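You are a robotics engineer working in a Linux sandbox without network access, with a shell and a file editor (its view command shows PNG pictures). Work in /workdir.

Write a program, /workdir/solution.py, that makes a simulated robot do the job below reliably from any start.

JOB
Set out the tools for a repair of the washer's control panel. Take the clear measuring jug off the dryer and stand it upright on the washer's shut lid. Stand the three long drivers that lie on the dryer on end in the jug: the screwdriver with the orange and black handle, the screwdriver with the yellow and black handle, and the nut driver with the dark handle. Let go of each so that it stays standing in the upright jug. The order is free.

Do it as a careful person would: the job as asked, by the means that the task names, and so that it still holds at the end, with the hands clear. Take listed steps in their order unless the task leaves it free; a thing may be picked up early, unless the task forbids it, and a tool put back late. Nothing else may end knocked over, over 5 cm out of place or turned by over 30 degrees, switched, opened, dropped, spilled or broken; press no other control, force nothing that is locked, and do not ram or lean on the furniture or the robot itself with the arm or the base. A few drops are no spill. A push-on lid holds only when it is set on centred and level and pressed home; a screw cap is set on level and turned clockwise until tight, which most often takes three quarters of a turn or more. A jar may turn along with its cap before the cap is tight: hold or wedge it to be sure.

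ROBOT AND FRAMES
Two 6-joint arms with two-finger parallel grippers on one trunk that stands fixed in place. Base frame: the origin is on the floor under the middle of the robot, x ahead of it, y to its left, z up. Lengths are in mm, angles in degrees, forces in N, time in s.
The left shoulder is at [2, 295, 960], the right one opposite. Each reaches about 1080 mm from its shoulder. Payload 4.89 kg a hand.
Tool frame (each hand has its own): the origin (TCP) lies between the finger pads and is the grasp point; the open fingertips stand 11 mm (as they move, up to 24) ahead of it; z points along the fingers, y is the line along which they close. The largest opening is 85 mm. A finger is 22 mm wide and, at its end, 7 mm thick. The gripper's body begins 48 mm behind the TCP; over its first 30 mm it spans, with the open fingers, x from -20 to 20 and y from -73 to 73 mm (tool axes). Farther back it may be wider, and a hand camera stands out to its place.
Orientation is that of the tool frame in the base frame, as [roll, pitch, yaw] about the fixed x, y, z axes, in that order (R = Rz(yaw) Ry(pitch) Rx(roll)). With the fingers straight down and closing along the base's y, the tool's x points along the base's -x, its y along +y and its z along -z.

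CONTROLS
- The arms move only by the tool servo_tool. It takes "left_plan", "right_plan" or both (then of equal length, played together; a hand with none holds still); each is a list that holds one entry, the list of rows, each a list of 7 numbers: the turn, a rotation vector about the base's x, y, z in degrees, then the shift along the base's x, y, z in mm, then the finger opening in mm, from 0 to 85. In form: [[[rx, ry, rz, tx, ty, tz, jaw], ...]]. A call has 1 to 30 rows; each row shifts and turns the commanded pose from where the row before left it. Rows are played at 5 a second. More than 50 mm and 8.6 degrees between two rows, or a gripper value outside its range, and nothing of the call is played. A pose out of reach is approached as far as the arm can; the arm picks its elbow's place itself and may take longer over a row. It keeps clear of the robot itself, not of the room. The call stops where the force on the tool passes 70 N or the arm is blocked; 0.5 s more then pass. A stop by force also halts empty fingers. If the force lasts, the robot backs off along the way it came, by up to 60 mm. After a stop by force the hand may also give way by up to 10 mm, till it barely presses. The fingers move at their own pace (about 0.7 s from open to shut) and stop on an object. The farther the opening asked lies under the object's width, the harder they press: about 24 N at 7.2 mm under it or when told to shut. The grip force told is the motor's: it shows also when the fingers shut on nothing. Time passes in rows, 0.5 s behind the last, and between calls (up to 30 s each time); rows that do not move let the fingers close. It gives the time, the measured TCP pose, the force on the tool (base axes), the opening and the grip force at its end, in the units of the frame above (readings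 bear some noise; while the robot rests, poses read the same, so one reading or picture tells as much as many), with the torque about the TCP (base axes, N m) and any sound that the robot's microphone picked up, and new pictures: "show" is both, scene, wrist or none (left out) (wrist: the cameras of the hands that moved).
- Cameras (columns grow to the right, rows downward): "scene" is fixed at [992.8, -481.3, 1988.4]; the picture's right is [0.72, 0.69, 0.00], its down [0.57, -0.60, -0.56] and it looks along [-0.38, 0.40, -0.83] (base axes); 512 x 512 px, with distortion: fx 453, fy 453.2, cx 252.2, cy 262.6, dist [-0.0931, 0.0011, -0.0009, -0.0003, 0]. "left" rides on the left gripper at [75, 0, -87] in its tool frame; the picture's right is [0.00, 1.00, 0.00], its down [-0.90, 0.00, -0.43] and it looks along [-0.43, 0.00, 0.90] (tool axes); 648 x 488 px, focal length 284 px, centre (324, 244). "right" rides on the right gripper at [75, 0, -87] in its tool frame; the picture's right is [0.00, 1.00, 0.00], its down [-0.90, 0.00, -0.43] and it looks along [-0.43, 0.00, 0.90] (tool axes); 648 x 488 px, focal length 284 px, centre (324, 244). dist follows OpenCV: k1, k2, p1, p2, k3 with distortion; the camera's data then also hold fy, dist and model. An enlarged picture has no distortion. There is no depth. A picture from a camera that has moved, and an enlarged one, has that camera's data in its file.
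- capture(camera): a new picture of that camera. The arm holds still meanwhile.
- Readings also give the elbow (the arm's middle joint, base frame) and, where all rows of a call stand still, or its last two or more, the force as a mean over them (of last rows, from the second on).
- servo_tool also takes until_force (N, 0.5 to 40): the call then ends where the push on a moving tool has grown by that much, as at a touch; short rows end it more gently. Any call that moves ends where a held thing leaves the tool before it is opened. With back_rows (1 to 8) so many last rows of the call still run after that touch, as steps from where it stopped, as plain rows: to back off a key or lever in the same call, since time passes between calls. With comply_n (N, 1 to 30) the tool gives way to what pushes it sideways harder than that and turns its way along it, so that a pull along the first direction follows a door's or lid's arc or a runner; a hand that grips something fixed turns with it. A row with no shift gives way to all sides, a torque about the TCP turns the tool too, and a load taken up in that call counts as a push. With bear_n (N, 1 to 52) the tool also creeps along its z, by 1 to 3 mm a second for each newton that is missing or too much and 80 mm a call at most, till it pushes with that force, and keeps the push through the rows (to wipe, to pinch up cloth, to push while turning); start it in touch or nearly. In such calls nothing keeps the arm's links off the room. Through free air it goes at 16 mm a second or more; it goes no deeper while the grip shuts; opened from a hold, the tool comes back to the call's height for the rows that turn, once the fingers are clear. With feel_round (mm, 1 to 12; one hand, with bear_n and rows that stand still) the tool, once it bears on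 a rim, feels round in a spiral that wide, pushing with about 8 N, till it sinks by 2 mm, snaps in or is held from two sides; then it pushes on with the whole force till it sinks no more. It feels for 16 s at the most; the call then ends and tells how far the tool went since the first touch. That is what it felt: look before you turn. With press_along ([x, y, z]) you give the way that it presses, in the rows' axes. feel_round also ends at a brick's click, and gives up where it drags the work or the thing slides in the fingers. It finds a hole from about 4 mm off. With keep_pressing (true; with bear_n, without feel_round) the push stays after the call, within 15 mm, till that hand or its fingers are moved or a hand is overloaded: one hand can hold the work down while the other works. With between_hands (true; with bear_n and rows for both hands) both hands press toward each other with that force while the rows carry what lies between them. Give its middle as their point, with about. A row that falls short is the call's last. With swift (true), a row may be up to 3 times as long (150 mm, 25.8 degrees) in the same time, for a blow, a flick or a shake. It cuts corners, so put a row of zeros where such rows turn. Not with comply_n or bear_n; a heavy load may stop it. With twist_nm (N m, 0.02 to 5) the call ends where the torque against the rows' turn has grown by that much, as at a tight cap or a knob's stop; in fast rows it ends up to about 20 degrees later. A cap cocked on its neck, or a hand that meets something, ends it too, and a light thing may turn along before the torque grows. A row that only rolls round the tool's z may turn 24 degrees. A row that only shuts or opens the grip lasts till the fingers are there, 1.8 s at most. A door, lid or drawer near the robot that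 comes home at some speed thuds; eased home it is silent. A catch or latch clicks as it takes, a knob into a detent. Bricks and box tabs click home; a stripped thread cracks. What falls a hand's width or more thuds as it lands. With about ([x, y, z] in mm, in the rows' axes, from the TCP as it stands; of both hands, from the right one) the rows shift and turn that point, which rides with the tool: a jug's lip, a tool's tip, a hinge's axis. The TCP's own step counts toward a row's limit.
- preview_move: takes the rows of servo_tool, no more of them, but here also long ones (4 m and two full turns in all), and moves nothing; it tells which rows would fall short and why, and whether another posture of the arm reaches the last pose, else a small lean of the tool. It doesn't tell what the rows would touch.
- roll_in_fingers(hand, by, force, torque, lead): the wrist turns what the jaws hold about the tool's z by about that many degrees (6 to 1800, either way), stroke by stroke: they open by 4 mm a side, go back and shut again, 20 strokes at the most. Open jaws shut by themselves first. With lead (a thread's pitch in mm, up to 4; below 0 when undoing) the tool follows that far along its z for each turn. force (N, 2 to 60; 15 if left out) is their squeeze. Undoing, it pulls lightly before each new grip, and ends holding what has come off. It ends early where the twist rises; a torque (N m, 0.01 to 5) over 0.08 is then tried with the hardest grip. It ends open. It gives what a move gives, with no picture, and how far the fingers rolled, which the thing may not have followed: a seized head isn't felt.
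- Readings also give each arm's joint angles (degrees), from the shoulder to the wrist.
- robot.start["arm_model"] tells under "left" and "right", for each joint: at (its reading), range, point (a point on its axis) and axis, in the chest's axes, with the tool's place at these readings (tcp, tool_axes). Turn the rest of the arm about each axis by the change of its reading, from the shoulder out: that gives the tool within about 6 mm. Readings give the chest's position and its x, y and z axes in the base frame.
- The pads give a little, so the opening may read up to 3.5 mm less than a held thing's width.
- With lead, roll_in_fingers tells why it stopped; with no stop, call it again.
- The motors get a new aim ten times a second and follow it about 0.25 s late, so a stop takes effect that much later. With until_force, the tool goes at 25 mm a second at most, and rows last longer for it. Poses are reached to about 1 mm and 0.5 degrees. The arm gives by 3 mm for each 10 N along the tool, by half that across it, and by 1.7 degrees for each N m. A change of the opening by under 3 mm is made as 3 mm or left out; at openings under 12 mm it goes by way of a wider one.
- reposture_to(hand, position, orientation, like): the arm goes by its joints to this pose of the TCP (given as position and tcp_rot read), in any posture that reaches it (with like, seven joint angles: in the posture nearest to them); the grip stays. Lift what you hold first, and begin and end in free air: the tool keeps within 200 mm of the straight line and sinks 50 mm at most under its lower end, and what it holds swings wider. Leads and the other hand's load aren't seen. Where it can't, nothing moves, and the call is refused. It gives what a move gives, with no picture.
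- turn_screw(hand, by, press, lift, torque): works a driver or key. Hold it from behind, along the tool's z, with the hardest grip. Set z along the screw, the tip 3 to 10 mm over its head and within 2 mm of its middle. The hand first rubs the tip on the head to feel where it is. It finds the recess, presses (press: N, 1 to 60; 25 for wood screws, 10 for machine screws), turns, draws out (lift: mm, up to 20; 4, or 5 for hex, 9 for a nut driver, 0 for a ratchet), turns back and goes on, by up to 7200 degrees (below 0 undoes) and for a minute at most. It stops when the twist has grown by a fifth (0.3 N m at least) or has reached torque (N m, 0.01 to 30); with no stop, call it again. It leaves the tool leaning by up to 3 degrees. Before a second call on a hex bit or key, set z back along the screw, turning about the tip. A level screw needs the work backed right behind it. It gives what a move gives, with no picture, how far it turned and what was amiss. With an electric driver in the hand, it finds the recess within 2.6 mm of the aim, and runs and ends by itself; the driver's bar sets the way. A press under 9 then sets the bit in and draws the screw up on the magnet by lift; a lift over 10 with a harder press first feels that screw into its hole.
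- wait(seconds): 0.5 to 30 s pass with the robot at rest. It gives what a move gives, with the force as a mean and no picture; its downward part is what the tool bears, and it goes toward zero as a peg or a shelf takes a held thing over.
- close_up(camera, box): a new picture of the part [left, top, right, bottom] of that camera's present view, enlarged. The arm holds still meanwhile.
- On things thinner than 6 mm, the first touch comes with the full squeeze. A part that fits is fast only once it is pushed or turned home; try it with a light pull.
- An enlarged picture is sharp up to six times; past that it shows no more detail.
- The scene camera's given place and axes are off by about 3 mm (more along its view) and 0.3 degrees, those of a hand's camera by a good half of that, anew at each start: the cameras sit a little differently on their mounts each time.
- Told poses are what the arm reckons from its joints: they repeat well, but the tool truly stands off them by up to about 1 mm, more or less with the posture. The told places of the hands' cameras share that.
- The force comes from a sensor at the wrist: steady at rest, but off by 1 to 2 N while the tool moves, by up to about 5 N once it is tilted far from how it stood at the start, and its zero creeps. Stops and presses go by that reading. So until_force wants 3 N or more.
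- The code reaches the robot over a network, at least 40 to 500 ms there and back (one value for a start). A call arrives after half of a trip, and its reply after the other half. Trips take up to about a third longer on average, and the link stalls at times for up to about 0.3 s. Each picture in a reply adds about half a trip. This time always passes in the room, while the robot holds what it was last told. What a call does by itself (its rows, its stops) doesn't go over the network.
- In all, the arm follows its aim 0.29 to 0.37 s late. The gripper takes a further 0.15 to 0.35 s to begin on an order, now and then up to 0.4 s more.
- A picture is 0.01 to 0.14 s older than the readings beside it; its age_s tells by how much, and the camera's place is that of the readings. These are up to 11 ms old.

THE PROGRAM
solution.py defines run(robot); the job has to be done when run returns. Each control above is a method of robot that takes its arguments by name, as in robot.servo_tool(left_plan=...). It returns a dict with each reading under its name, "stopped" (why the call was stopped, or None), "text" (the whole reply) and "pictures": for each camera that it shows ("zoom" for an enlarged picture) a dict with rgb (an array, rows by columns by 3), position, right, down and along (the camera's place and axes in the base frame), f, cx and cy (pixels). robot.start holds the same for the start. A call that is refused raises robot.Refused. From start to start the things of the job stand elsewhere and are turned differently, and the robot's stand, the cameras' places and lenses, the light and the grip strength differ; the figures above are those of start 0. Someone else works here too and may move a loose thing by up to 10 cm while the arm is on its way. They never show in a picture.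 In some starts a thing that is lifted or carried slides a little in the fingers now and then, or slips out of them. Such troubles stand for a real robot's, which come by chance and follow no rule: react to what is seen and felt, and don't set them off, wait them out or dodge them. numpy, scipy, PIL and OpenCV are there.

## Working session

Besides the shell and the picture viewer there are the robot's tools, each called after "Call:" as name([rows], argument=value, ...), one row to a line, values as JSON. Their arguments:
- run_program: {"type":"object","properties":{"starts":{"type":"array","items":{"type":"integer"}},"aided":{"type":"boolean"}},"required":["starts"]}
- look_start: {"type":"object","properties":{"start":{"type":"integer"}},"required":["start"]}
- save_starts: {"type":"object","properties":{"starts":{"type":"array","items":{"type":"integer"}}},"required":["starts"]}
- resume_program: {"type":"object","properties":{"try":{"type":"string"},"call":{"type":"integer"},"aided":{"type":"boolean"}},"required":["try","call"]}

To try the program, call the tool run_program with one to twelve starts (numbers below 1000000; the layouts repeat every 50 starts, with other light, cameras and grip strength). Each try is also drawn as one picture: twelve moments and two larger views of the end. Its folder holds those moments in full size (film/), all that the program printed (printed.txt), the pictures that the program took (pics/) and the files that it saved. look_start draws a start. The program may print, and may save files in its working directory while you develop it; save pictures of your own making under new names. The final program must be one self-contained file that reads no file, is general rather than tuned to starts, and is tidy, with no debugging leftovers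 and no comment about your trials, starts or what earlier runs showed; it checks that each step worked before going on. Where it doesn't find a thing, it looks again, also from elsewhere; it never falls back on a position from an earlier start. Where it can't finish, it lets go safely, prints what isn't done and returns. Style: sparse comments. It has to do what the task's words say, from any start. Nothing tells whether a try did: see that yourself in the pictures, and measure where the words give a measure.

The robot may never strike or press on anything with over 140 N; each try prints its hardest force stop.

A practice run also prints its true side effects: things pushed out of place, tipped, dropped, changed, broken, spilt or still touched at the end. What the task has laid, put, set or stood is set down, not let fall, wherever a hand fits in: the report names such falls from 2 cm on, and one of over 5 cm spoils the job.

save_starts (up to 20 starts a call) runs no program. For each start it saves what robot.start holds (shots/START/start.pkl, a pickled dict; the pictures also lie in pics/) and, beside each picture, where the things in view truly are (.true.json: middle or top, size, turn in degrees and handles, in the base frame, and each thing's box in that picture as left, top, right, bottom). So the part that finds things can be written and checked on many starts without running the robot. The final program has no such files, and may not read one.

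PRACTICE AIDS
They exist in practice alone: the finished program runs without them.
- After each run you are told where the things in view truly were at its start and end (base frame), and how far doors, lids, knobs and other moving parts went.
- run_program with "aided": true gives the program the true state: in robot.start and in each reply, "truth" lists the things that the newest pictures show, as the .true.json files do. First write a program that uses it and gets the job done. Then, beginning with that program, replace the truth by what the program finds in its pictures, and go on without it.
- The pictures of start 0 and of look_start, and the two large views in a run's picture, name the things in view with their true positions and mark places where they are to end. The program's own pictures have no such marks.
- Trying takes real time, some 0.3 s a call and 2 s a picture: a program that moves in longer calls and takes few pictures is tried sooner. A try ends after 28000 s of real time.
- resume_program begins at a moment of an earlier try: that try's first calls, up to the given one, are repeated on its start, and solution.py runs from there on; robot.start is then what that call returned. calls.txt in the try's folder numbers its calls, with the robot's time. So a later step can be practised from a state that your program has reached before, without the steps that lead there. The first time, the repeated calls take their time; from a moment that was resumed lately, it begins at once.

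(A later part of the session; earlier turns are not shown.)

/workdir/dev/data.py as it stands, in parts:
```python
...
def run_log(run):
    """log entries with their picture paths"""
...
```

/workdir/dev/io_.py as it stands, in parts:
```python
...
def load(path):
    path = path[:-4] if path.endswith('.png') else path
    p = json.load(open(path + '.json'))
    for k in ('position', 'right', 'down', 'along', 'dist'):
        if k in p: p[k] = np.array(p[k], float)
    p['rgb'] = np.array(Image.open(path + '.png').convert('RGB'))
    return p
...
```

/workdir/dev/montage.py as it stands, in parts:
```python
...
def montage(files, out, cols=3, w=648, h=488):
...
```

```bash
cd /workdir/dev && python3 summ.py ../runs/010_*
```

```text
010_start68 jugfit 0.47 set0 set-0 h4(0.70) [o19/108 short 0] o30/102(.70) set0 h2(0.61) [y21/-73 short 5] o30/101(.76) y23/-87(.64) h3(0.66) [d21/-27 short 4] o30/100(.77) y24/-90(.49) d23/-31(.37) CHECK o30/103(.70) y24/-92(.68) d23/-33(.58)
010_start69 jugfit 0.37 set-0 set-0 h4(0.63) [o19/-49 short 1] o20/-54(.85) set1 h5(0.69) [y20/160 short 3] o20/-55(.84) y21/165(.70) h7(0.52) [d21/-155 short 4] o21/-55(.82) y22/165(.55) d29/-153(.55) CHECK o20/-56(.73) y22/166(.56) d29/-156(.54)
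010_start70 jugfit 0.65 set-1 h3(0.73) [o19/122 short 2] o20/128(.77) h1(0.62) [y21/-27 short 1] o20/125(.77) y21/-29(.77) h6(0.58) [d21/-117 short 3] o20/125(.77) y22/-30(.57) d25/-132(.55) CHECK o20/123(.58) y21/-28(.60) d26/-131(.58)
010_start71 jugfit 0.37 set-1 GUARD 8} left [ 14.8   9.6 -20.4] h2(0.77) [o19/123 short 2] o30/119(.72) h4(0.67) [y20/-27 short 5] o30/118(.72) y21/-30(.74) h5(0.60) [d21/-117 short 5] o30/118(.77) y20/-30(.59) d24/-124(.56) CHECK o30/118(.67) y19/-32(.62) d26/-123(.66)
010_start72 jugfit 0.56 set-1 h5(0.79) [o19/124 short 0] o30/131(.72) h5(0.66) [y21/-27 short 4] o31/128(.73) y22/-29(.78) h6(0.59) [d21/-117 short 0] o31/129(.76) y23/-32(.70) d30/-111(.49) CHECK o31/131(.63) y23/-33(.68) d29/-115(.66)
010_start73 jugfit 0.56 set0 h4(0.71) [o19/108 short -1] o21/111(.59) o22/108(.80) SLIP h6(0.65) [y20/-41 short 4] o22/112(.70) y19/-37(.74) h40(0.59) [d21/-176 short -0] o22/107(.51) y19/-42(.67) d22/-176(.67) CHECK o20/105(.54) y18/-40(.57) d22/-176(.60) o20/105(.54) y18/-40(.58) d22/-176(.62)
010_start74 jugfit 0.42 set-1 set-0 h2(0.80) [o19/124 short -1] o20/125(.76) set0 h3(0.69) [y20/-26 short 4] o20/124(.76) y19/-26(.80) h5(0.64) [d21/-146 short -1] o20/126(.81) y19/-30(.74) d25/-143(.69) CHECK o20/125(.57) y20/-29(.75) d26/-140(.67)
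010_start75 jugfit 0.51 GUARD 8} left [  5.8  -5.3 -31.5] set-0 h4(0.75) [o19/125 short -0] o21/127(.77) set1 h3(0.57) [y21/-27 short 3] o20/125(.73) y20/-25(.80) h6(0.58) [d21/-116 short 2] o22/127(.78) y21/-26(.56) d25/-125(.53) CHECK o21/125(.66) y20/-25(.53) d26/-123(.56)
010_start76 jugfit 0.48 set0 set0 h2(0.71) [o19/104 short 2] o19/105(.80) SLIP set1 h4(0.65) [y21/-30 short 5] o19/106(.78) y22/-42(.72) h4(0.65) [d21/-150 short 5] o19/107(.82) y23/-42(.57) d28/-149(.64) CHECK o20/105(.63) y23/-42(.70) d30/-143(.67)
010_start77 jugfit 0.57 set-0 h6(0.71) [o19/106 short -2] o31/102(.45) o33/100(.70) h7(0.57) [y19/-28 short 2] o33/100(.78) y17/-23(.65) h15(0.58) [d21/-163 short 3] o32/99(.58) y18/-20(.58) d21/-166(.69) CHECK o31/102(.52) y17/-19(.59) d21/-167(.68)
010_start78 jugfit 0.57 set-1 h6(0.76) [o19/125 short 2] o20/122(.76) h4(0.66) [y21/-27 short 4] o19/120(.77) y24/-24(.77) set1 h2(0.67) [d21/-162 short 3] o19/119(.70) y24/-22(.67) d23/-162(.66) CHECK o19/119(.51) y24/-23(.68) d22/-163(.72)
010_start79 jugfit 0.66 set-1 set2 h2(0.74) [o19/128 short 1] o21/129(.80) h2(0.60) [y21/-23 short 5] o20/127(.72) y20/-25(.74) h5(0.60) [d21/-113 short 4] o21/129(.77) y21/-26(.60) d27/-121(.52) CHECK o20/127(.71) y21/-24(.59) d28/-120(.61)
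```

View /workdir/runs/010_start68/film.png

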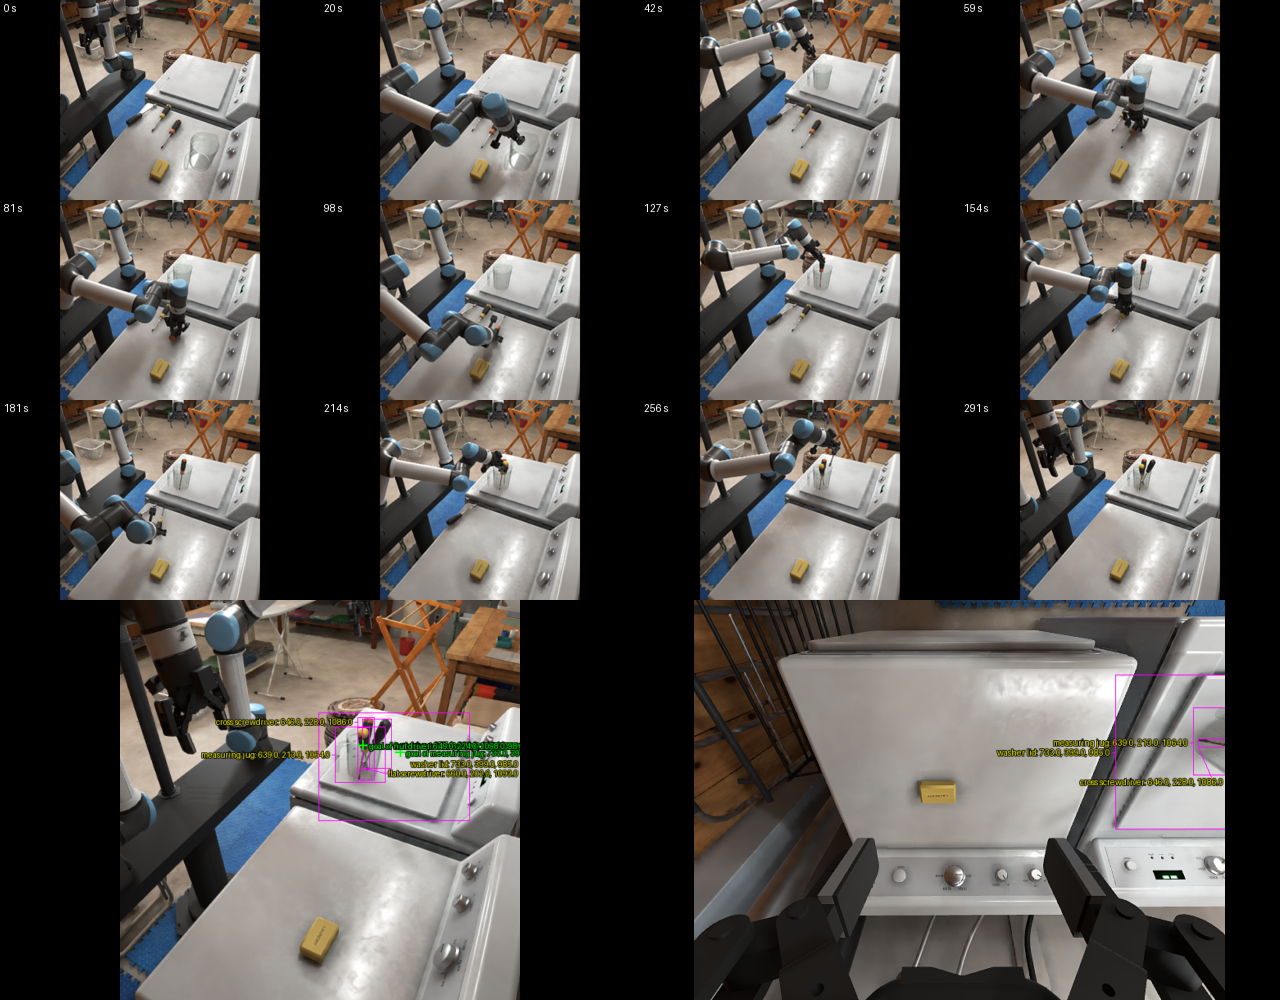

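```bash
cd /workdir/runs && cut -c1-260 010_start73/notes.txt | sed -n '30,200p'
```

```text
    search -> True
  view8 left stand jug:[640, 244, 1064]/-122/0 orange:[707, -63, 987]/-79/0 yellow:[659, -260, 987]/-174/0 dark:[557, -391, 987]/-85/0
    find_jug -> [<jug [652. 255. 992.] -123>, 0.96, 0.55] (0.1s)
    plan_carry -> [<orange mid [ 630.  292. 1141.] tip [646. 244. 996.] yaw -71>, <pose [ 619.  291. 1169.]>, [36 ..<pose [ 634.   13. 1049.]>], [27 ..<pose [ 580.  332. 1334.]>]] (0.2s)
  51 pick[right, <orange mid [706. -62. 987.] tip [ 733. -213.  978.] yaw -80>, <pose [ 702.  -36. 1001.]>, 48.00]
    view9 right sight jug:[640, 244, 1064]/-122/0 orange:[707, -63, 987]/-79/0 yellow:[659, -260, 987]/-174/0 dark:[557, -391, 987]/-85/0
    see_drivers 9 {orange: <orange mid [707. -70. 987.] tip [ 735. -221.  978.] yaw -79>}
    play right 16 {'until_force': 8} left [ 0.  -0.3  1.4] w 60.5 F [0.6, 1.9, -1.8] None []
    view10 right sight jug:[640, 244, 1064]/-122/0 orange:[707, -63, 987]/-79/0 yellow:[659, -260, 987]/-174/0 dark:[557, -391, 987]/-85/0 bar:[750, -452, 987]/-90/0
    see_drivers 10 {orange: <orange mid [707. -68. 987.] tip [ 735. -219.  978.] yaw -79>}
    grip 0 -> 33.6
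  67 insert[<orange mid [16. -0. 25.] tip [146.  -0. 107.] yaw 0>]
      plan_carry -> [<orange mid [ 630.  292. 1141.] tip [646. 244. 996.] yaw -71>, <pose [ 619.  291. 1169.]>, [36 ..<pose [ 634.   13. 1048.]>], [27 ..<pose [ 580.  332. 1334.]>]] (0.2s)
    view11 left insert jug:[640, 244, 1064]/-122/0 orange:[623, 30, 1035]/126/1 yellow:[659, -260, 987]/-174/0 dark:[557, -391, 987]/-85/0
      find_jug -> [<jug [651. 255. 992.] -123>, 0.93, 0.52] (0.1s)
    view12 right insert jug:[640, 244, 1064]/-122/0 orange:[592, 336, 1314]/-57/88 yellow:[659, -260, 987]/-174/0 dark:[557, -391, 987]/-85/0
    view13 left insert jug:[640, 244, 1064]/-122/0 orange:[592, 336, 1314]/-57/87 yellow:[659, -260, 987]/-174/0 dark:[557, -391, 987]/-85/0
      find_held -> [<orange mid [14.  1. 25.] tip [143.   2. 108.] yaw 0>, 0.71] (0.3s)
      find_jug -> [<jug [651. 255. 992.] -123>, 0.98, 0.77] (0.1s)
    play right 37 {'until_force': 6} left [ 0.4  0.3 -0.5] w 32.8 F [-3.2, 1.3, 0.8] None []
    play right 32 {'until_force': 3.5} left [  3.2  -5.3 -18. ] w 32.8 F [-2.3, 1.0, 1.7] stopped in row 4 (right hand): the force on the tool changed []
    100 let_go[]
      grip 48.0 -> 48.3
  view14 right stand jug:[640, 244, 1064]/-122/0 orange:[628, 292, 1145]/-78/76 yellow:[659, -260, 987]/-174/0 dark:[557, -391, 987]/-85/0
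  view15 left stand jug:[640, 244, 1064]/-122/0 orange:[628, 292, 1145]/-78/76 yellow:[659, -260, 987]/-174/0 dark:[557, -391, 987]/-85/0
    find_jug -> [<jug [652. 254. 992.] -124>, 0.90, 0.71] (0.1s)
    find_standing -> [<orange mid [ 631.  291. 1140.] tip [651. 239. 996.] yaw -70>, 0.59] (0.3s)
    find_standing -> [<orange mid [ 629.  294. 1139.] tip [647. 240. 996.] yaw -71>, 0.80] (0.6s)
105 stand[yellow]
  105 search[yellow]
    view16 right search jug:[640, 244, 1064]/-122/0 orange:[628, 292, 1145]/-78/76 yellow:[659, -260, 987]/-174/0 dark:[557, -391, 987]/-85/0
    see_drivers 16 {dark: <dark mid [ 555. -391.  987.] tip [ 576. -569.  979.] yaw -83>, yellow: <yellow mid [ 656. -257.  987.] tip [ 494. -275.  977.] yaw -174>}
    search -> True
  view17 left stand jug:[640, 244, 1064]/-122/0 orange:[628, 292, 1145]/-78/76 yellow:[659, -260, 987]/-174/0 dark:[557, -391, 987]/-85/0
    find_jug -> [<jug [652. 254. 992.] -123>, 0.92, 0.78] (0.1s)
  114 shift[<yellow mid [ 656. -257.  987.] tip [ 494. -275.  977.] yaw -174>]
      plan_shift -> [<pose [ 644. -258.  998.]>, [18 ..<pose [ 640. -248. 1046.]>], <pose [ 640. -248.  998.]>] (0.3s)
    114 pick[right, <yellow mid [ 656. -257.  987.] tip [ 494. -275.  977.] yaw -174>, <pose [ 644. -258.  998.]>, 48.00]
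      view18 right sight jug:[640, 244, 1064]/-122/0 orange:[628, 292, 1145]/-78/76 yellow:[659, -260, 987]/-174/0 dark:[557, -391, 987]/-85/0 bar:[750, -452, 987]/-90/0
      see_drivers 18 {yellow: <yellow mid [ 655. -259.  987.] tip [ 493. -276.  977.] yaw -174>}
      play right 16 {'until_force': 8} left [-0.   0.4  0.8] w 60.5 F [0.0, 0.3, 0.2] None []
      view19 right sight jug:[640, 244, 1064]/-122/0 orange:[628, 292, 1145]/-78/76 yellow:[659, -260, 987]/-174/0 dark:[557, -391, 987]/-85/0 bar:[750, -452, 987]/-90/0
      see_drivers 19 {yellow: <yellow mid [ 660. -259.  987.] tip [ 497. -277.  977.] yaw -174>}
      grip 0 -> 33.2
    play right 18 {} left [-4.5  7.  -0.2] w 0.0 F [0.1, -0.3, 0.0] stopped in row 9 (right hand): the held thing left the tool; []
    131 let_go[]
      grip 48.0 -> 48.1
136 stand[yellow]
  136 search[yellow]
    view20 right search jug:[640, 244, 1064]/-122/0 orange:[628, 292, 1145]/-78/76 yellow:[660, -271, 987]/160/0 dark:[557, -391, 987]/-85/0
    see_drivers 20 {dark: <dark mid [ 556. -391.  987.] tip [ 571. -569.  979.] yaw -85>, yellow: <yellow mid [ 661. -266.  987.] tip [ 506. -214.  977.] yaw 161>}
    search -> True
  view21 left stand jug:[640, 244, 1064]/-122/0 orange:[628, 292, 1145]/-78/76 yellow:[660, -271, 987]/160/0 dark:[557, -391, 987]/-85/0
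    find_jug -> [<jug [652. 255. 992.] -123>, 0.91, 0.69] (0.1s)
    plan_carry -> [<yellow mid [ 690.  236. 1150.] tip [648. 273. 996.] yaw 139>, <pose [ 689.  221. 1175.]>, [13 ..<pose [ 639.   13. 1049.]>], [19 ..<pose [ 734.  181. 1342.]>]] (0.2s)
  138 pick[right, <yellow mid [ 661. -266.  987.] tip [ 506. -214.  977.] yaw 161>, <pose [ 685. -275. 1001.]>, 48.00]
    view22 right sight jug:[640, 244, 1064]/-122/0 orange:[628, 292, 1145]/-78/76 yellow:[660, -271, 987]/160/0 dark:[557, -391, 987]/-85/0 bar:[750, -452, 987]/-90/0
    see_drivers 22 {yellow: <yellow mid [ 657. -267.  987.] tip [ 503. -212.  977.] yaw 160>}
    play right 16 {'until_force': 8} left [ 0.4 -0.2  0.1] w 60.1 F [1.2, -0.8, 0.6] None []
    view23 right sight jug:[640, 244, 1064]/-122/0 orange:[628, 292, 1145]/-78/76 yellow:[660, -271, 987]/160/0 dark:[557, -391, 987]/-85/0 bar:[750, -452, 987]/-90/0
    see_drivers 23 {yellow: <yellow mid [ 657. -268.  987.] tip [ 503. -214.  977.] yaw 160>}
    grip 0 -> 33.6
  154 insert[<yellow mid [16.  0. 25.] tip [154.   0. 112.] yaw 0>]
      plan_carry -> [<yellow mid [ 690.  236. 1150.] tip [648. 273. 996.] yaw 139>, <pose [ 689.  221. 1175.]>, [13 ..<pose [ 639.   13. 1049.]>], [19 ..<pose [ 734.  181. 1342.]>]] (0.2s)
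    view24 left insert jug:[640, 244, 1064]/-122/0 orange:[628, 292, 1145]/-78/76 yellow:[626, 31, 1036]/127/4 dark:[557, -391, 987]/-85/0
      find_jug -> [<jug [652. 255. 992.] -123>, 0.84, 0.31] (0.1s)
    view25 right insert jug:[640, 244, 1064]/-122/0 orange:[628, 292, 1145]/-78/76 yellow:[736, 195, 1320]/148/86 dark:[557, -391, 987]/-85/0
    view26 left insert jug:[640, 244, 1064]/-122/0 orange:[628, 292, 1145]/-78/76 yellow:[736, 195, 1320]/148/86 dark:[557, -391, 987]/-85/0
      find_held -> [<yellow mid [11.  1. 26.] tip [149.   1. 115.] yaw -0>, 0.65] (0.3s)
      find_jug -> [<jug [653. 254. 992.] -124>, 0.89, 0.55] (0.1s)
    play right 37 {'until_force': 6} left [ 1.7 -0.2 -0.7] w 33.2 F [-2.8, -0.1, 1.9] None []
    play right 31 {'until_force': 3.5} left [ -4.4   5.8 -23.2] w 33.2 F [-2.8, 0.0, 2.7] stopped in row 16 (right hand): the force on the tool change []
    178 let_go[]
      grip 48.0 -> 48.1
  view27 right stand jug:[641, 243, 1064]/-121/0 orange:[631, 292, 1145]/-80/76 yellow:[687, 231, 1155]/150/86 dark:[557, -391, 987]/-85/0
  view28 left stand jug:[641, 243, 1064]/-121/0 orange:[631, 292, 1145]/-80/76 yellow:[687, 231, 1155]/150/86 dark:[557, -391, 987]/-85/0
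    find_jug -> [<jug [653. 255. 992.] -122>, 0.86, 0.65] (0.1s)
    find_standing -> [<orange mid [ 629.  296. 1139.] tip [651. 242. 996.] yaw -68>, 0.70] (0.6s)
    find_standing -> [<yellow mid [ 687.  236. 1152.] tip [645. 268. 997.] yaw 143>, 0.74] (0.6s)
184 stand[dark]
  184 search[dark]
    view29 right search jug:[641, 243, 1064]/-121/0 orange:[631, 292, 1145]/-80/76 yellow:[687, 231, 1155]/150/86 dark:[557, -391, 987]/-85/0
    see_drivers 29 {dark: <dark mid [ 556. -392.  987.] tip [ 571. -570.  979.] yaw -85>}
    search -> True
  view30 left stand jug:[641, 243, 1064]/-121/0 orange:[631, 292, 1145]/-80/76 yellow:[687, 231, 1155]/150/86 dark:[557, -391, 987]/-85/0
    find_jug -> [<jug [652. 256. 992.] -122>, 0.88, 0.70] (0.1s)
    plan_carry -> [<dark mid [ 610.  234. 1163.] tip [673. 238. 996.] yaw 4>, <pose [ 593.  225. 1189.]>, [31 ..<pose [ 641.   10. 1047.]>], [26 ..<pose [ 530.  221. 1356.]>]] (0.2s)
  190 pick[right, <dark mid [ 556. -392.  987.] tip [ 571. -570.  979.] yaw -85>, <pose [ 553. -362.  999.]>, 48.00]
    view31 right sight jug:[641, 243, 1064]/-121/0 orange:[631, 292, 1145]/-80/76 yellow:[687, 231, 1155]/150/86 dark:[557, -391, 987]/-85/0 bar:[750, -452, 987]/-90/0
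    see_drivers 31 {dark: <dark mid [ 553. -383.  987.] tip [ 572. -561.  979.] yaw -84>}
    play right 16 {'until_force': 8} left [ 0.7  0.5 -0.2] w 60.1 F [1.7, 2.1, -2.9] None []
    view32 right sight jug:[641, 243, 1064]/-121/0 orange:[631, 292, 1145]/-80/76 yellow:[687, 231, 1155]/150/86 dark:[557, -391, 987]/-85/0 bar:[750, -452, 987]/-90/0
    see_drivers 32 {dark: <dark mid [ 556. -396.  987.] tip [ 568. -575.  979.] yaw -86>}
    view33 right sight jug:[641, 243, 1064]/-121/0 orange:[631, 292, 1145]/-80/76 yellow:[687, 231, 1155]/150/86 dark:[557, -391, 987]/-85/0 bar:[750, -452, 987]/-90/0
    see_drivers 33 {dark: <dark mid [ 555. -397.  987.] tip [ 572. -575.  979.] yaw -84>}
    play right 16 {'until_force': 8} left [-0.9  0.5 -0.8] w 60.1 F [1.4, 2.8, -3.2] None []
    grip 0 -> 33.6
  215 insert[<dark mid [13. -0. 29.] tip [139.  -0. 157.] yaw 0>]
      plan_carry -> [<dark mid [ 610.  234. 1163.] tip [673. 238. 996.] yaw 4>, <pose [ 593.  225. 1189.]>, [31 ..<pose [ 641.   10. 1048.]>], [26 ..<pose [ 530.  221. 1356.]>]] (0.2s)
    view34 left insert jug:[641, 243, 1064]/-121/0 orange:[631, 292, 1145]/-80/76 yellow:[687, 231, 1155]/150/86 dark:[627, 30, 1033]/125/12
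      find_jug -> [<jug [652. 256. 992.] -122>, 0.81, 0.46] (0.1s)
    view35 right insert jug:[641, 243, 1064]/-121/0 orange:[631, 292, 1145]/-80/76 yellow:[687, 231, 1155]/150/86 dark:[547, 233, 1336]/17/114
    view36 left insert jug:[641, 243, 1064]/-121/0 orange:[631, 292, 1145]/-80/76 yellow:[687, 231, 1155]/150/86 dark:[547, 233, 1336]/17/114
      find_held -> [<dark mid [ 9.  1. 36.] tip [109.   1. 184.] yaw 0>, 0.59] (0.2s)
      find_jug -> [<jug [652. 255. 992.] -122>, 0.87, 0.75] (0.1s)
    play right 37 {'until_force': 6} left [ 1.6 -0.1 -0.5] w 31.9 F [-3.2, 1.0, 0.7] None []
    play right 32 {'until_force': 3.5} left [  7.5   1.1 -18.3] w 31.9 F [-2.9, 0.5, 1.5] stopped in row 4 (right hand): the force on the tool changed []
    247 let_go[]
      grip 48.0 -> 48.1
  view37 right stand jug:[641, 243, 1064]/-121/0 orange:[631, 292, 1144]/-80/76 yellow:[687, 231, 1155]/150/86 dark:[602, 230, 1168]/-1/106
  view38 left stand jug:[641, 243, 1064]/-121/0 orange:[631, 292, 1144]/-80/76 yellow:[687, 231, 1155]/150/86 dark:[602, 230, 1168]/-1/106
    find_jug -> [<jug [652. 258. 992.] -122>, 0.79, 0.53] (0.1s)
    find_standing -> [<orange mid [ 631.  294. 1139.] tip [648. 240. 996.] yaw -73>, 0.51] (0.6s)
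    find_standing -> [<yellow mid [ 689.  234. 1152.] tip [649. 270. 997.] yaw 138>, 0.67] (0.6s)
    find_standing -> [<dark mid [ 606.  235. 1163.] tip [672. 240. 996.] yaw 4>, 0.67] (0.5s)
252 check[]
  252 inspect_jug[]
    view39 right inspect_jug jug:[641, 243, 1064]/-121/0 orange:[631, 292, 1144]/-80/76 yellow:[687, 231, 1155]/150/86 dark:[602, 230, 1168]/-1/106
    view40 left inspect_jug jug:[641, 243, 1064]/-121/0 orange:[631, 292, 1144]/-80/76 yellow:[687, 231, 1155]/150/86 dark:[602, 230, 1168]/-1/106
    view41 left inspect_jug jug:[641, 243, 1064]/-121/0 orange:[631, 292, 1144]/-80/76 yellow:[687, 231, 1155]/150/86 dark:[602, 230, 1168]/-1/106
      find_jug -> [<jug [648. 259. 992.] -122>, 0.80, 0.61] (0.3s)
      find_standing -> [<orange mid [ 632.  294. 1141.] tip [646. 243. 997.] yaw -74>, 0.54] (1.0s)
      find_standing -> [<yellow mid [ 686.  236. 1152.] tip [646. 269. 996.] yaw 141>, 0.57] (1.0s)
      find_standing -> [<dark mid [ 606.  231. 1165.] tip [673. 236. 999.] yaw 4>, 0.60] (0.9s)
    inspect_jug -> [view39, view40, view41]
    find_standing -> [<orange mid [ 632.  294. 1141.] tip [646. 243. 997.] yaw -74>, 0.54] (1.0s)
    find_standing -> [<yellow mid [ 686.  235. 1152.] tip [646. 268. 997.] yaw 140>, 0.58] (1.0s)
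    find_standing -> [<dark mid [ 606.  231. 1165.] tip [673. 236. 999.] yaw 4>, 0.62] (0.9s)
```

```bash
cd /workdir/runs && grep -v "find_jug\|view.* left " 010_start77/notes.txt | cut -c1-230 | sed -n '/stand\[dark\]/,/check/p' | head -50; echo ======; grep -v "find_jug\|view.* left " 010_start76/notes.txt | cut -c1-230 | sed -n '/stand\[yellow\]/,/stand\[dark\]/p' | head -70
```

```text
147 stand[dark]
  147 search[dark]
    view25 right search jug:[652, 221, 1064]/-155/0 orange:[655, 262, 1132]/-79/56 yellow:[707, 208, 1157]/168/81 dark:[536, -242, 987]/-90/0
    see_drivers 25 {}
    see_drivers 26 {}
    view27 right search jug:[652, 221, 1064]/-155/0 orange:[655, 262, 1132]/-79/56 yellow:[707, 208, 1157]/168/81 dark:[536, -242, 987]/-90/0 bar:[756, -500, 987]/-90/0
    see_drivers 27 {dark: <dark mid [999. -39. 987.] tip [821. -58. 979.] yaw -174>}
    search -> True
  161 shift[<dark mid [999. -39. 987.] tip [821. -58. 979.] yaw -174>]
      plan_shift -> [<pose [ 994.  -44. 1004.]>, [20 ..<pose [ 872. -257. 1051.]>], <pose [ 872. -257. 1003.]>] (0.2s)
    161 pick[right, <dark mid [999. -39. 987.] tip [821. -58. 979.] yaw -174>, <pose [ 994.  -44. 1004.]>, 48.00]
      view29 right sight jug:[652, 221, 1064]/-155/0 orange:[655, 262, 1132]/-79/56 yellow:[707, 208, 1157]/168/81 dark:[536, -242, 987]/-90/0
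      see_drivers 29 {}
167 stand[dark]
  167 search[dark]
    view30 right search jug:[652, 221, 1064]/-155/0 orange:[655, 262, 1132]/-79/56 yellow:[707, 208, 1157]/168/81 dark:[536, -242, 987]/-90/0
    see_drivers 30 {dark: <dark mid [ 533. -243.  987.] tip [ 532. -422.  979.] yaw -90>}
    search -> True
    plan_carry -> [<dark mid [ 635.  190. 1163.] tip [697. 209. 996.] yaw 17>, <pose [ 618.  179. 1188.]>, [31 ..<pose [ 655.    9. 1047.]>], [25 ..<pose [ 555.  160. 1355.]>]] (0.2s)
  173 pick[right, <dark mid [ 533. -243.  987.] tip [ 532. -422.  979.] yaw -90>, <pose [ 534. -214.  999.]>, 48.00]
    view32 right sight jug:[652, 221, 1064]/-155/0 orange:[655, 262, 1132]/-79/56 yellow:[707, 208, 1157]/168/81 dark:[536, -242, 987]/-90/0 bar:[756, -500, 987]/-90/0
    see_drivers 32 {dark: <dark mid [ 533. -249.  987.] tip [ 533. -428.  979.] yaw -90>}
    play right 16 {'until_force': 8} left [ 0.1  0.  -0.4] w 60.5 F [-1.2, 2.6, 0.9] None []
    view33 right sight jug:[652, 221, 1064]/-155/0 orange:[655, 262, 1132]/-79/56 yellow:[707, 208, 1157]/168/81 dark:[536, -242, 987]/-90/0 bar:[756, -500, 987]/-90/0
    see_drivers 33 {dark: <dark mid [ 534. -248.  987.] tip [ 532. -427.  979.] yaw -91>}
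    grip 0 -> 32.4
  188 insert[<dark mid [13.  0. 29.] tip [139.  -0. 157.] yaw -0>]
      plan_carry -> [<dark mid [ 635.  190. 1163.] tip [697. 209. 996.] yaw 17>, <pose [ 618.  179. 1188.]>, [31 ..<pose [ 655.    9. 1048.]>], [25 ..<pose [ 555.  160. 1355.]>]] (0.2s)
    view35 right insert jug:[652, 221, 1064]/-155/0 orange:[655, 262, 1132]/-79/56 yellow:[707, 208, 1157]/168/81 dark:[572, 172, 1336]/17/109
      find_held -> [<dark mid [10.  1. 30.] tip [127.   3. 165.] yaw 1>, 0.58] (0.3s)
    play right 37 {'until_force': 6} left [ 0.  -0.1 -0.5] w 31.9 F [-2.4, -1.6, 0.7] None []
    play right 32 {'until_force': 3.5} left [  8.8   3.  -20.9] w 31.9 F [-2.7, -1.3, 2.1] stopped in row 16 (right hand): the force on the tool change []
    216 let_go[]
      grip 48.0 -> 48.5
  view37 right stand jug:[652, 221, 1064]/-155/0 orange:[655, 262, 1132]/-79/56 yellow:[708, 209, 1157]/168/81 dark:[626, 190, 1167]/6/107
    find_standing -> [<orange mid [ 653.  262. 1126.] tip [666. 181. 996.] yaw -81>, 0.58] (0.6s)
    find_standing -> [<yellow mid [ 706.  211. 1153.] tip [658. 228. 997.] yaw 161>, 0.58] (0.6s)
    find_standing -> [<dark mid [ 629.  189. 1164.] tip [692. 205. 998.] yaw 14>, 0.69] (0.6s)
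221 check[]
======
146 stand[yellow]
  146 search[yellow]
    view20 right search jug:[690, 206, 1064]/56/0 orange:[666, 232, 1147]/-84/80 yellow:[736, -583, 987]/2/0 dark:[617, -543, 987]/106/0
    see_drivers 20 {dark: <dark mid [ 615. -541.  987.] tip [ 569. -368.  979.] yaw 105>, yellow: <yellow mid [ 737. -581.  987.] tip [ 901. -578.  977.] yaw 1>}
    search -> True
    plan_carry -> [<yellow mid [ 722.  191. 1149.] tip [672. 220. 996.] yaw 150>, <pose [ 724.  178. 1179.]>, [21 ..<pose [ 762.  -51. 1048.]>], [24 ..<pose [ 770.  123. 1341.]>]] (0.3s)
  153 pick[right, <yellow mid [ 737. -581.  987.] tip [ 901. -578.  977.] yaw 1>, <pose [ 708. -582. 1000.]>, 48.00]
    view22 right sight jug:[690, 206, 1064]/56/0 orange:[666, 232, 1147]/-84/80 yellow:[736, -583, 987]/2/0 dark:[617, -543, 987]/106/0 bar:[800, -715, 987]/-90/0
    see_drivers 22 {yellow: <yellow mid [ 741. -583.  987.] tip [ 905. -576.  977.] yaw 2>}
    play right 16 {'until_force': 8} left [-0.6 -0.1 -0.1] w 60.3 F [1.2, -0.3, -1.4] None []
    view23 right sight jug:[690, 206, 1064]/56/0 orange:[666, 232, 1147]/-84/80 yellow:[802, -562, 987]/1/0 dark:[617, -543, 987]/106/0 bar:[800, -715, 987]/-90/0
    see_drivers 23 {yellow: <yellow mid [ 806. -561.  987.] tip [ 970. -563.  977.] yaw -1>}
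    view24 right sight jug:[690, 206, 1064]/56/0 orange:[666, 232, 1147]/-84/80 yellow:[802, -562, 987]/1/0 dark:[617, -543, 987]/106/0 bar:[800, -715, 987]/-90/0
    see_drivers 24 {yellow: <yellow mid [ 805. -561.  987.] tip [ 968. -563.  977.] yaw -1>}
172 stand[yellow]
    plan_carry -> [<yellow mid [ 722.  191. 1149.] tip [672. 220. 996.] yaw 150>, <pose [ 724.  178. 1179.]>, [20 ..<pose [ 762.  -51. 1048.]>], [24 ..<pose [ 770.  123. 1341.]>]] (0.3s)
  172 pick[right, <yellow mid [ 805. -561.  987.] tip [ 968. -563.  977.] yaw -1>, <pose [ 775. -560. 1000.]>, 48.00]
    view26 right sight jug:[690, 206, 1064]/56/0 orange:[666, 232, 1147]/-84/80 yellow:[802, -562, 987]/1/0 dark:[617, -543, 987]/106/0 bar:[800, -715, 987]/-90/0
    see_drivers 26 {yellow: <yellow mid [ 805. -561.  987.] tip [ 969. -563.  977.] yaw -1>}
    play right 16 {'until_force': 8} left [-0.1 -0.7 -0.2] w 60.3 F [1.6, 0.1, -1.4] None []
    view27 right sight jug:[690, 206, 1064]/56/0 orange:[666, 232, 1147]/-84/80 yellow:[802, -562, 987]/1/0 dark:[617, -543, 987]/106/0 bar:[800, -715, 987]/-90/0
    see_drivers 27 {yellow: <yellow mid [ 804. -562.  987.] tip [ 968. -564.  977.] yaw -1>}
    grip 0 -> 33.7
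  188 insert[<yellow mid [13. -0. 29.] tip [126.  -0. 148.] yaw -0>]
      plan_carry -> [<yellow mid [ 722.  191. 1149.] tip [672. 220. 996.] yaw 150>, <pose [ 724.  178. 1179.]>, [20 ..<pose [ 762.  -50. 1047.]>], [24 ..<pose [ 770.  123. 1341.]>]] (0.4s)
    play right 20 {} left [ -3.  409.4  -0.5] w 0.0 F [1.7, -1.2, -0.9] stopped in row 5 (right hand): the held thing left the tool; []
    190 let_go[]
      grip 48.0 -> 48.5
196 stand[yellow]
  196 search[yellow]
    view28 right search jug:[690, 206, 1064]/56/0 orange:[666, 232, 1147]/-84/80 yellow:[809, -469, 988]/-7/79 dark:[617, -543, 987]/106/0
    see_drivers 28 {dark: <dark mid [ 615. -539.  987.] tip [ 567. -367.  979.] yaw 106>, yellow: <yellow mid [ 812. -469.  987.] tip [ 973. -498.  977.] yaw -10>}
    search -> True
  202 shift[<yellow mid [ 812. -469.  987.] tip [ 973. -498.  977.] yaw -10>]
      plan_shift -> [<pose [ 824. -471.  998.]>, [14 ..<pose [ 823. -503. 1046.]>], <pose [ 823. -503.  998.]>] (0.2s)
    202 pick[right, <yellow mid [ 812. -469.  987.] tip [ 973. -498.  977.] yaw -10>, <pose [ 824. -471.  998.]>, 48.00]
      view30 right sight jug:[690, 206, 1064]/56/0 orange:[666, 232, 1147]/-84/80 yellow:[809, -469, 988]/-7/79 dark:[617, -543, 987]/106/0 bar:[800, -715, 987]/-90/0
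      see_drivers 30 {yellow: <yellow mid [ 812. -469.  987.] tip [ 973. -498.  977.] yaw -10>}
      play right 16 {'until_force': 8} left [-0.2  0.1 -0.1] w 60.3 F [0.0, -0.3, 0.2] None []
      view31 right sight jug:[690, 206, 1064]/56/0 orange:[666, 232, 1147]/-84/80 yellow:[809, -469, 988]/-7/79 dark:[617, -543, 987]/106/0 bar:[800, -715, 987]/-90/0
      see_drivers 31 {yellow: <yellow mid [ 814. -470.  987.] tip [ 975. -500.  977.] yaw -11>}
      grip 0 -> 29.2
    224 set_down[<pose [ 823. -503.  998.]>]
      play right 38 {'until_force': 4} left [-0.2  0.6 -8.9] w 29.2 F [0.2, 0.5, 1.1] stopped in row 16 (right hand): the force on the tool change []
      233 let_go[]
        grip 48.0 -> 48.1
238 stand[yellow]
    plan_carry -> [<yellow mid [ 722.  191. 1149.] tip [672. 220. 996.] yaw 150>, <pose [ 724.  178. 1179.]>, [19 ..<pose [ 791.  -54. 1047.]>], [22 ..<pose [ 770.  123. 1341.]>]] (0.3s)
  238 pick[right, <yellow mid [ 817. -513.  987.] tip [ 899. -371.  977.] yaw 60>, <pose [ 802. -539.  999.]>, 48.00]
    view33 right sight jug:[690, 206, 1064]/56/0 orange:[666, 232, 1147]/-84/80 yellow:[816, -517, 988]/63/79 dark:[617, -543, 987]/106/0 bar:[800, -715, 987]/-90/0
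    see_drivers 33 {yellow: <yellow mid [ 819. -513.  987.] tip [ 902. -371.  977.] yaw 60>}
    play right 16 {'until_force': 8} left [ 0.9 -0.7  0.2] w 59.9 F [1.2, -1.8, -1.2] None []
    view34 right sight jug:[690, 206, 1064]/56/0 orange:[666, 232, 1147]/-84/80 yellow:[816, -517, 988]/63/79 dark:[617, -543, 987]/106/0 bar:[800, -715, 987]/-90/0
    see_drivers 34 {yellow: <yellow mid [ 818. -515.  987.] tip [ 902. -375.  977.] yaw 59>}
    grip 0 -> 30.0
  258 insert[<yellow mid [13.  0. 29.] tip [126.   0. 148.] yaw 0>]
      plan_carry -> [<yellow mid [ 722.  191. 1149.] tip [672. 220. 996.] yaw 150>, <pose [ 724.  178. 1179.]>, [19 ..<pose [ 791.  -54. 1047.]>], [22 ..<pose [ 770.  123. 1341.]>]] (0.3s)
    view36 right insert jug:[690, 206, 1064]/56/0 orange:[666, 232, 1147]/-84/80 yellow:[770, 136, 1317]/130/109 dark:[617, -543, 987]/106/0
      find_held -> [<yellow mid [10.  0. 26.] tip [124.   0. 144.] yaw 0>, 0.65] (0.3s)
    play right 38 {'until_force': 6} left [-0.4  0.4  0.3] w 30.0 F [0.8, -2.1, -1.8] None []
    play right 31 {'until_force': 3.5} left [ -7.6   5.  -23. ] w 30.0 F [0.5, -2.3, -0.8] stopped in row 16 (right hand): the force on the tool change []
    286 let_go[]
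      grip 48.0 -> 48.1
  view38 right stand jug:[689, 206, 1064]/56/0 orange:[665, 232, 1147]/-84/80 yellow:[723, 176, 1151]/138/109 dark:[617, -543, 987]/106/0
    find_standing -> [<orange mid [ 664.  231. 1142.] tip [678. 182. 997.] yaw -74>, 0.78] (0.6s)
    find_standing -> [<yellow mid [ 721.  177. 1148.] tip [676. 218. 996.] yaw 138>, 0.72] (0.6s)
292 stand[dark]
```

```bash
cd /workdir/dev && cat data.py && ls ../runs/010_start77/pics | head -70 | tr '\n' ' ' && cat montage.py
```

```text
import json, glob, os, numpy as np
from io_ import load
def run_log(run):
    """log entries with their picture paths"""
    log=json.load(open(f'{run}/log.json')); metas=[]
    for f in sorted(glob.glob(f'{run}/pics/*.json')):
        if f.endswith('.true.json') or os.path.basename(f).startswith('000'): continue
        metas.append(f[:-5])
    i=0
    for e in log:
        while i<len(metas):
            m=json.load(open(metas[i]+'.json')); i+=1
            if metas[i-1].endswith(e['key']) and abs(m['cx']-e['cx'])<0.6 and np.allclose(m['position'],e['position'],atol=0.3):
                e['path']=metas[i-1]; break
    return [e for e in log if 'path' in e]
def all_runs():
    return sorted(r for r in glob.glob('/workdir/runs/0*_start*') if os.path.exists(r+'/log.json') and os.path.basename(r)[:3] in ('005','008','009','010'))
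000_left.json 000_left.png 000_right.json 000_right.png 000_scene.json 000_scene.png 003_left.json 003_left.png 004_right.json 004_right.png 007_right.json 007_right.png 011_right.json 011_right.png 015_right.json 015_right.png 024_right.json 024_right.png 025_left.json 025_left.png 028_right.json 028_right.png 029_left.json 029_left.png 032_right.json 032_right.png 036_right.json 036_right.png 042_left.json 042_left.png 045_right.json 045_right.png 046_left.json 046_left.png 057_right.json 057_right.png 058_left.json 058_left.png 061_right.json 061_right.png 063_left.json 063_left.png 066_right.json 066_right.png 069_right.json 069_right.png 075_left.json 075_left.png 077_right.json 077_right.png 078_left.json 078_left.png 088_right.json 088_right.png 089_left.json 089_left.png 091_right.json 091_right.png 094_left.json 094_left.png 096_right.json 096_right.png 098_left.json 098_left.png 101_right.json 101_right.png 103_right.json 103_right.png 104_left.json 104_left.png import sys
from PIL import Image, ImageDraw
def montage(files, out, cols=3, w=648, h=488):
    rows = (len(files) + cols - 1)//cols
    im = Image.new('RGB', (w*cols, h*rows))
    for i, f in enumerate(files):
        a = Image.open(f).convert('RGB') if isinstance(f, str) else Image.fromarray(f)
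        a.thumbnail((w, h))
        if isinstance(f, str): ImageDraw.Draw(a).text((3, 3), '/'.join(f.split('/')[-3:]), fill=(255, 0, 255))
        im.paste(a, (w*(i % cols), h*(i//cols)))
    im.save(out)
if __name__ == '__main__':
    cols = int(sys.argv[2]); w = int(sys.argv[3])
    montage(sys.argv[4:], sys.argv[1], cols, w, w*488//648)
```

```bash
cd /workdir/dev && python3 - <<'E'
from data import run_log
L=run_log('/workdir/runs/010_start77')
import json
log=json.load(open('/workdir/runs/010_start77/log.json'))
print(len(L),len(log))
for i in (25,26,27,29,30): print(i,L[i]['path'],L[i]['tag'])
from montage import montage
montage([L[i]['path']+'.png' for i in (25,27,29,30)],'/tmp/m.png',2)
E
cat t18.py | head -60
```

```text
42 42
25 /workdir/runs/010_start77/pics/091_right search
26 /workdir/runs/010_start77/pics/094_left search
27 /workdir/runs/010_start77/pics/096_right search
29 /workdir/runs/010_start77/pics/101_right sight
30 /workdir/runs/010_start77/pics/103_right search
from t17 import *
ims=[]; S={}
for run in all_runs():
    L=run_log(run); out=run[-7:]; last={}
    for i,e in enumerate(L):
        if e['tag'].startswith('stood_') and e['cam']=='right':
            T=true_things(e['truth']); vs=[V(e),V(L[i+1])]; M=T['machines']; J=T['jug']
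            raw={KIND[t['name']]:t for t in e['truth'] if t['name'] in KIND}
            pics=[np.uint8(v.rgb).copy() for v in vs]
            for k in LENGTH:
                up=abs(T[k].axis[2])>0.7
                t=time.time(); F,f=find_standing(vs,M,k,J); t=time.time()-t
                G,g=find_standing(vs[1:],M,k,J)
                S.setdefault((k,up),[]).append((f,g,np.linalg.norm(F.at(50)-raw[k]['handles'][0]),np.linalg.norm(F.tip-T[k].tip),np.linalg.norm(G.at(50)-raw[k]['handles'][0]),np.linalg.norm(F.tip-G.tip)))
                if up:
                    for v,im in zip(vs,pics): draw(v,F,im,(0,255,0))
            if e['tag']=='stood_dark' and len(ims)<24: ims+=[pics[0][:300,174:474],cv2.resize(pics[1][40:250,220:430],(300,300),interpolation=cv2.INTER_CUBIC)]
np.set_printoptions(precision=2)
for k,v in S.items():
    a=np.array(v); print(k,len(a),'min',a.min(0),'med',np.median(a,0),'max',a.max(0))
print(t)
montage(ims,'/tmp/m2.png',6,300,300)
```

View /tmp/m.png

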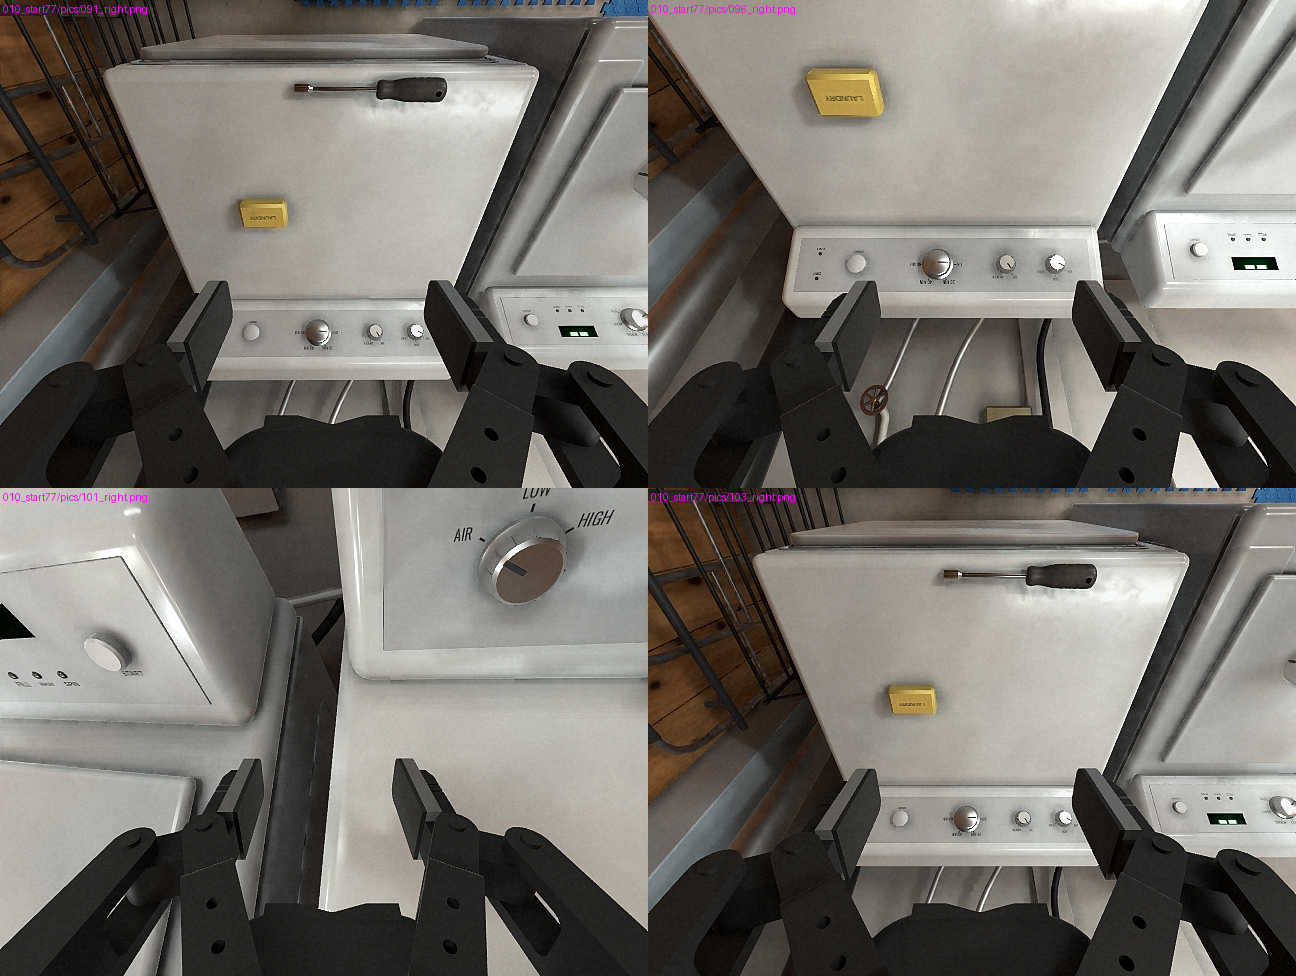

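```bash
cd /workdir/dev && cat t17.py; cat t15.py; cat truthlib.py; cat vlib.py | head -40
```

```text
from vlib import *
from montage import montage
def draw(v,D,im,col):
    px=v.project(D.at(np.array([0,HANDLE[D.kind],LENGTH[D.kind]]))[None])[0]
    for a,b in zip(px,px[1:]): cv2.line(im,tuple(np.int32(a*16)),tuple(np.int32(b*16)),col,1,cv2.LINE_AA,4)
    for a in px: cv2.circle(im,tuple(np.int32(a*16)),40,col,1,cv2.LINE_AA,4)
if __name__=='__main__':
  rng=np.random.default_rng(1); ims=[]
  for run in all_runs()[6:]:
    L=run_log(run); out=run[-7:]
    for i,e in enumerate(L):
        if e['tag'].startswith('lifted_') or e['tag'].startswith('at_'):
            k=e['tag'].split('_')[1]; held=true_things(e['truth'])[k].held_by(P(e['right'])) if e['tag'][0]=='a' else held
        if e['tag'].startswith('mouth_') and e['cam']=='right':
            pose=P(e['right']); vs=[V(e),V(L[i+1])]; M=true_things(e['truth'])['machines']
            t=time.time(); F,f=find_held(vs,M,held,pose); t=time.time()-t
            R=turn([0,1,0],rng.uniform(-8,8)); pr=Driver(k,R@(held.butt+held.axis*rng.uniform(-10,10)),R@held.axis)
            G,g=find_held(vs,M,pr,pose); O,o=find_held(vs[:1],M,pr,pose)
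            out+=f' | {k[0]} {F.tip-held.tip} f{f:.2f} re{np.linalg.norm(G.tip-F.tip):.0f} own{np.linalg.norm(O.tip-F.tip):.0f}'
            if np.linalg.norm(F.tip-held.tip)>9 and len(ims)<12:
                for v in vs:
                    im=np.uint8(v.rgb).copy(); draw(v,held.placed_by(pose),im,(255,0,0)); draw(v,F.placed_by(pose),im,(0,255,0)); ims.append(im[:400,174:474])
    print(out,'%.2f'%t)
  montage(ims,'/tmp/m.png',6,300,400)
from vlib import *
S={}
for run in all_runs():
    n=0
    for e in run_log(run):
        if e['cam']=='scene' or e['key']=='zoom': continue
        tag=e['tag'].split('_')[0]
        if tag not in ('overview','back','pre','at'): continue
        if tag=='overview':
            n+=1
            if n>3: continue
        T=true_things(e['truth']); v=V(e); M=T['machines']
        for k in LENGTH:
            if '_' in e['tag'] and not e['tag'].endswith(k): continue
            D=T[k]; lying=abs(D.axis[2])<0.3
            vis=v.shows(D.at(np.linspace(0,100,6))).mean() if lying else -1
            t=time.time()
            r=find_lying([v],M,k,D.at(50)+[20,10,0] if '_' in e['tag'] else None)
            if not r: r=[(Driver(k,np.zeros(3),UP),0.0)]
            F,f=r[0]; d=F.at(50)-D.at(50)
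            S.setdefault((tag,k),[]).append((run[-7:],vis,d@heading(D.yaw),d@heading(D.yaw+90),d[2],wrap(F.yaw-D.yaw),np.degrees(F.axis[2]-D.axis[2]),f,time.time()-t))
for k,v in sorted(S.items()):
    a=np.array([x[1:] for x in v]); ok=(np.hypot(a[:,1],a[:,2])<12)&(abs(a[:,4])<8)
    print(k,len(v),'ok',ok.sum(),'mean',a[ok,1:6].mean(0),'sd',a[ok,1:6].std(0),'max',abs(a[ok,1:6]).max(0),'fit %.2f %.2f'%(a[ok,6].min(),np.median(a[ok,6])),'t %.2f'%a[:,7].mean(),'absent max %.2f'%a[a[:,0]<=0,6].max(initial=0))
    b=' | '.join('%s v%.1f d%.0f y%.0f f%.2f'%(x[0][-3:],x[1],np.hypot(x[2],x[3]),x[5],x[7]) for x,o in zip(v,ok) if not o and (x[1]>0.6 or x[7]>0.45))
    if b: print('     bad:',b)
KIND = {'cross screwdriver': 'orange', 'flat screwdriver': 'yellow', 'nut driver': 'dark'}
def true_things(things):
    out = {}
    for t in things:
        c = np.array(t['centre'], float)
        if t['name'] == 'washer lid': out['machines'] = Machines(np.array([c[0], c[1] + 1, LID_Z]))
        elif t['name'] == 'measuring jug':
            f = c - 14 * heading(t['yaw']); f[2] = t['foot_top_z'][0]; out['jug'] = Jug(f, t['yaw']); out['jug_tilt'] = t['tilt']
        elif t['name'] in KIND:
            k = KIND[t['name']]
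            if t['foot_top_z'][1] - t['foot_top_z'][0] < 50:
                b = c - LENGTH[k] / 2 * heading(t['yaw']); out[k] = Driver.lying(k, b[0], b[1], t['yaw'], DRYER_Z if c[2] < 997 else c[2] - 15)
            else:
                a = unit(c - t['handles'][0]); out[k] = Driver(k, c - a * LENGTH[k] / 2, a)
        elif 'soap' in t['name']:
            h = heading(t['yaw']); out['soap'] = Clutter(c - 20 * h, c + 20 * h, 34)
    return out
for f in ('p1_core.py','p2_plan.py','p3_vision.py','truthlib.py'): exec(open('/workdir/dev/'+f).read())
from data import *
import time,sys
np.set_printoptions(suppress=True,precision=1,linewidth=200)
def P(x): return Pose(np.array(x[0],float),Rotation.from_euler('xyz',x[1],degrees=True).as_matrix())
def robot_of(e):
    parts=[]
    for s in ('left','right'):
        q=P(e[s]); b=hand_balls(e[s][2]); parts.append((q.place(b[0]),b[1]))
        l=Arm(None,s,{}).solve([q])[1][0]
        if not np.isnan(l).any(): parts.append((l,np.full(len(l),62.)))
    return [Body(*joined(*parts))]
def V(e): return View(load(e['path']),robot_of(e))
```

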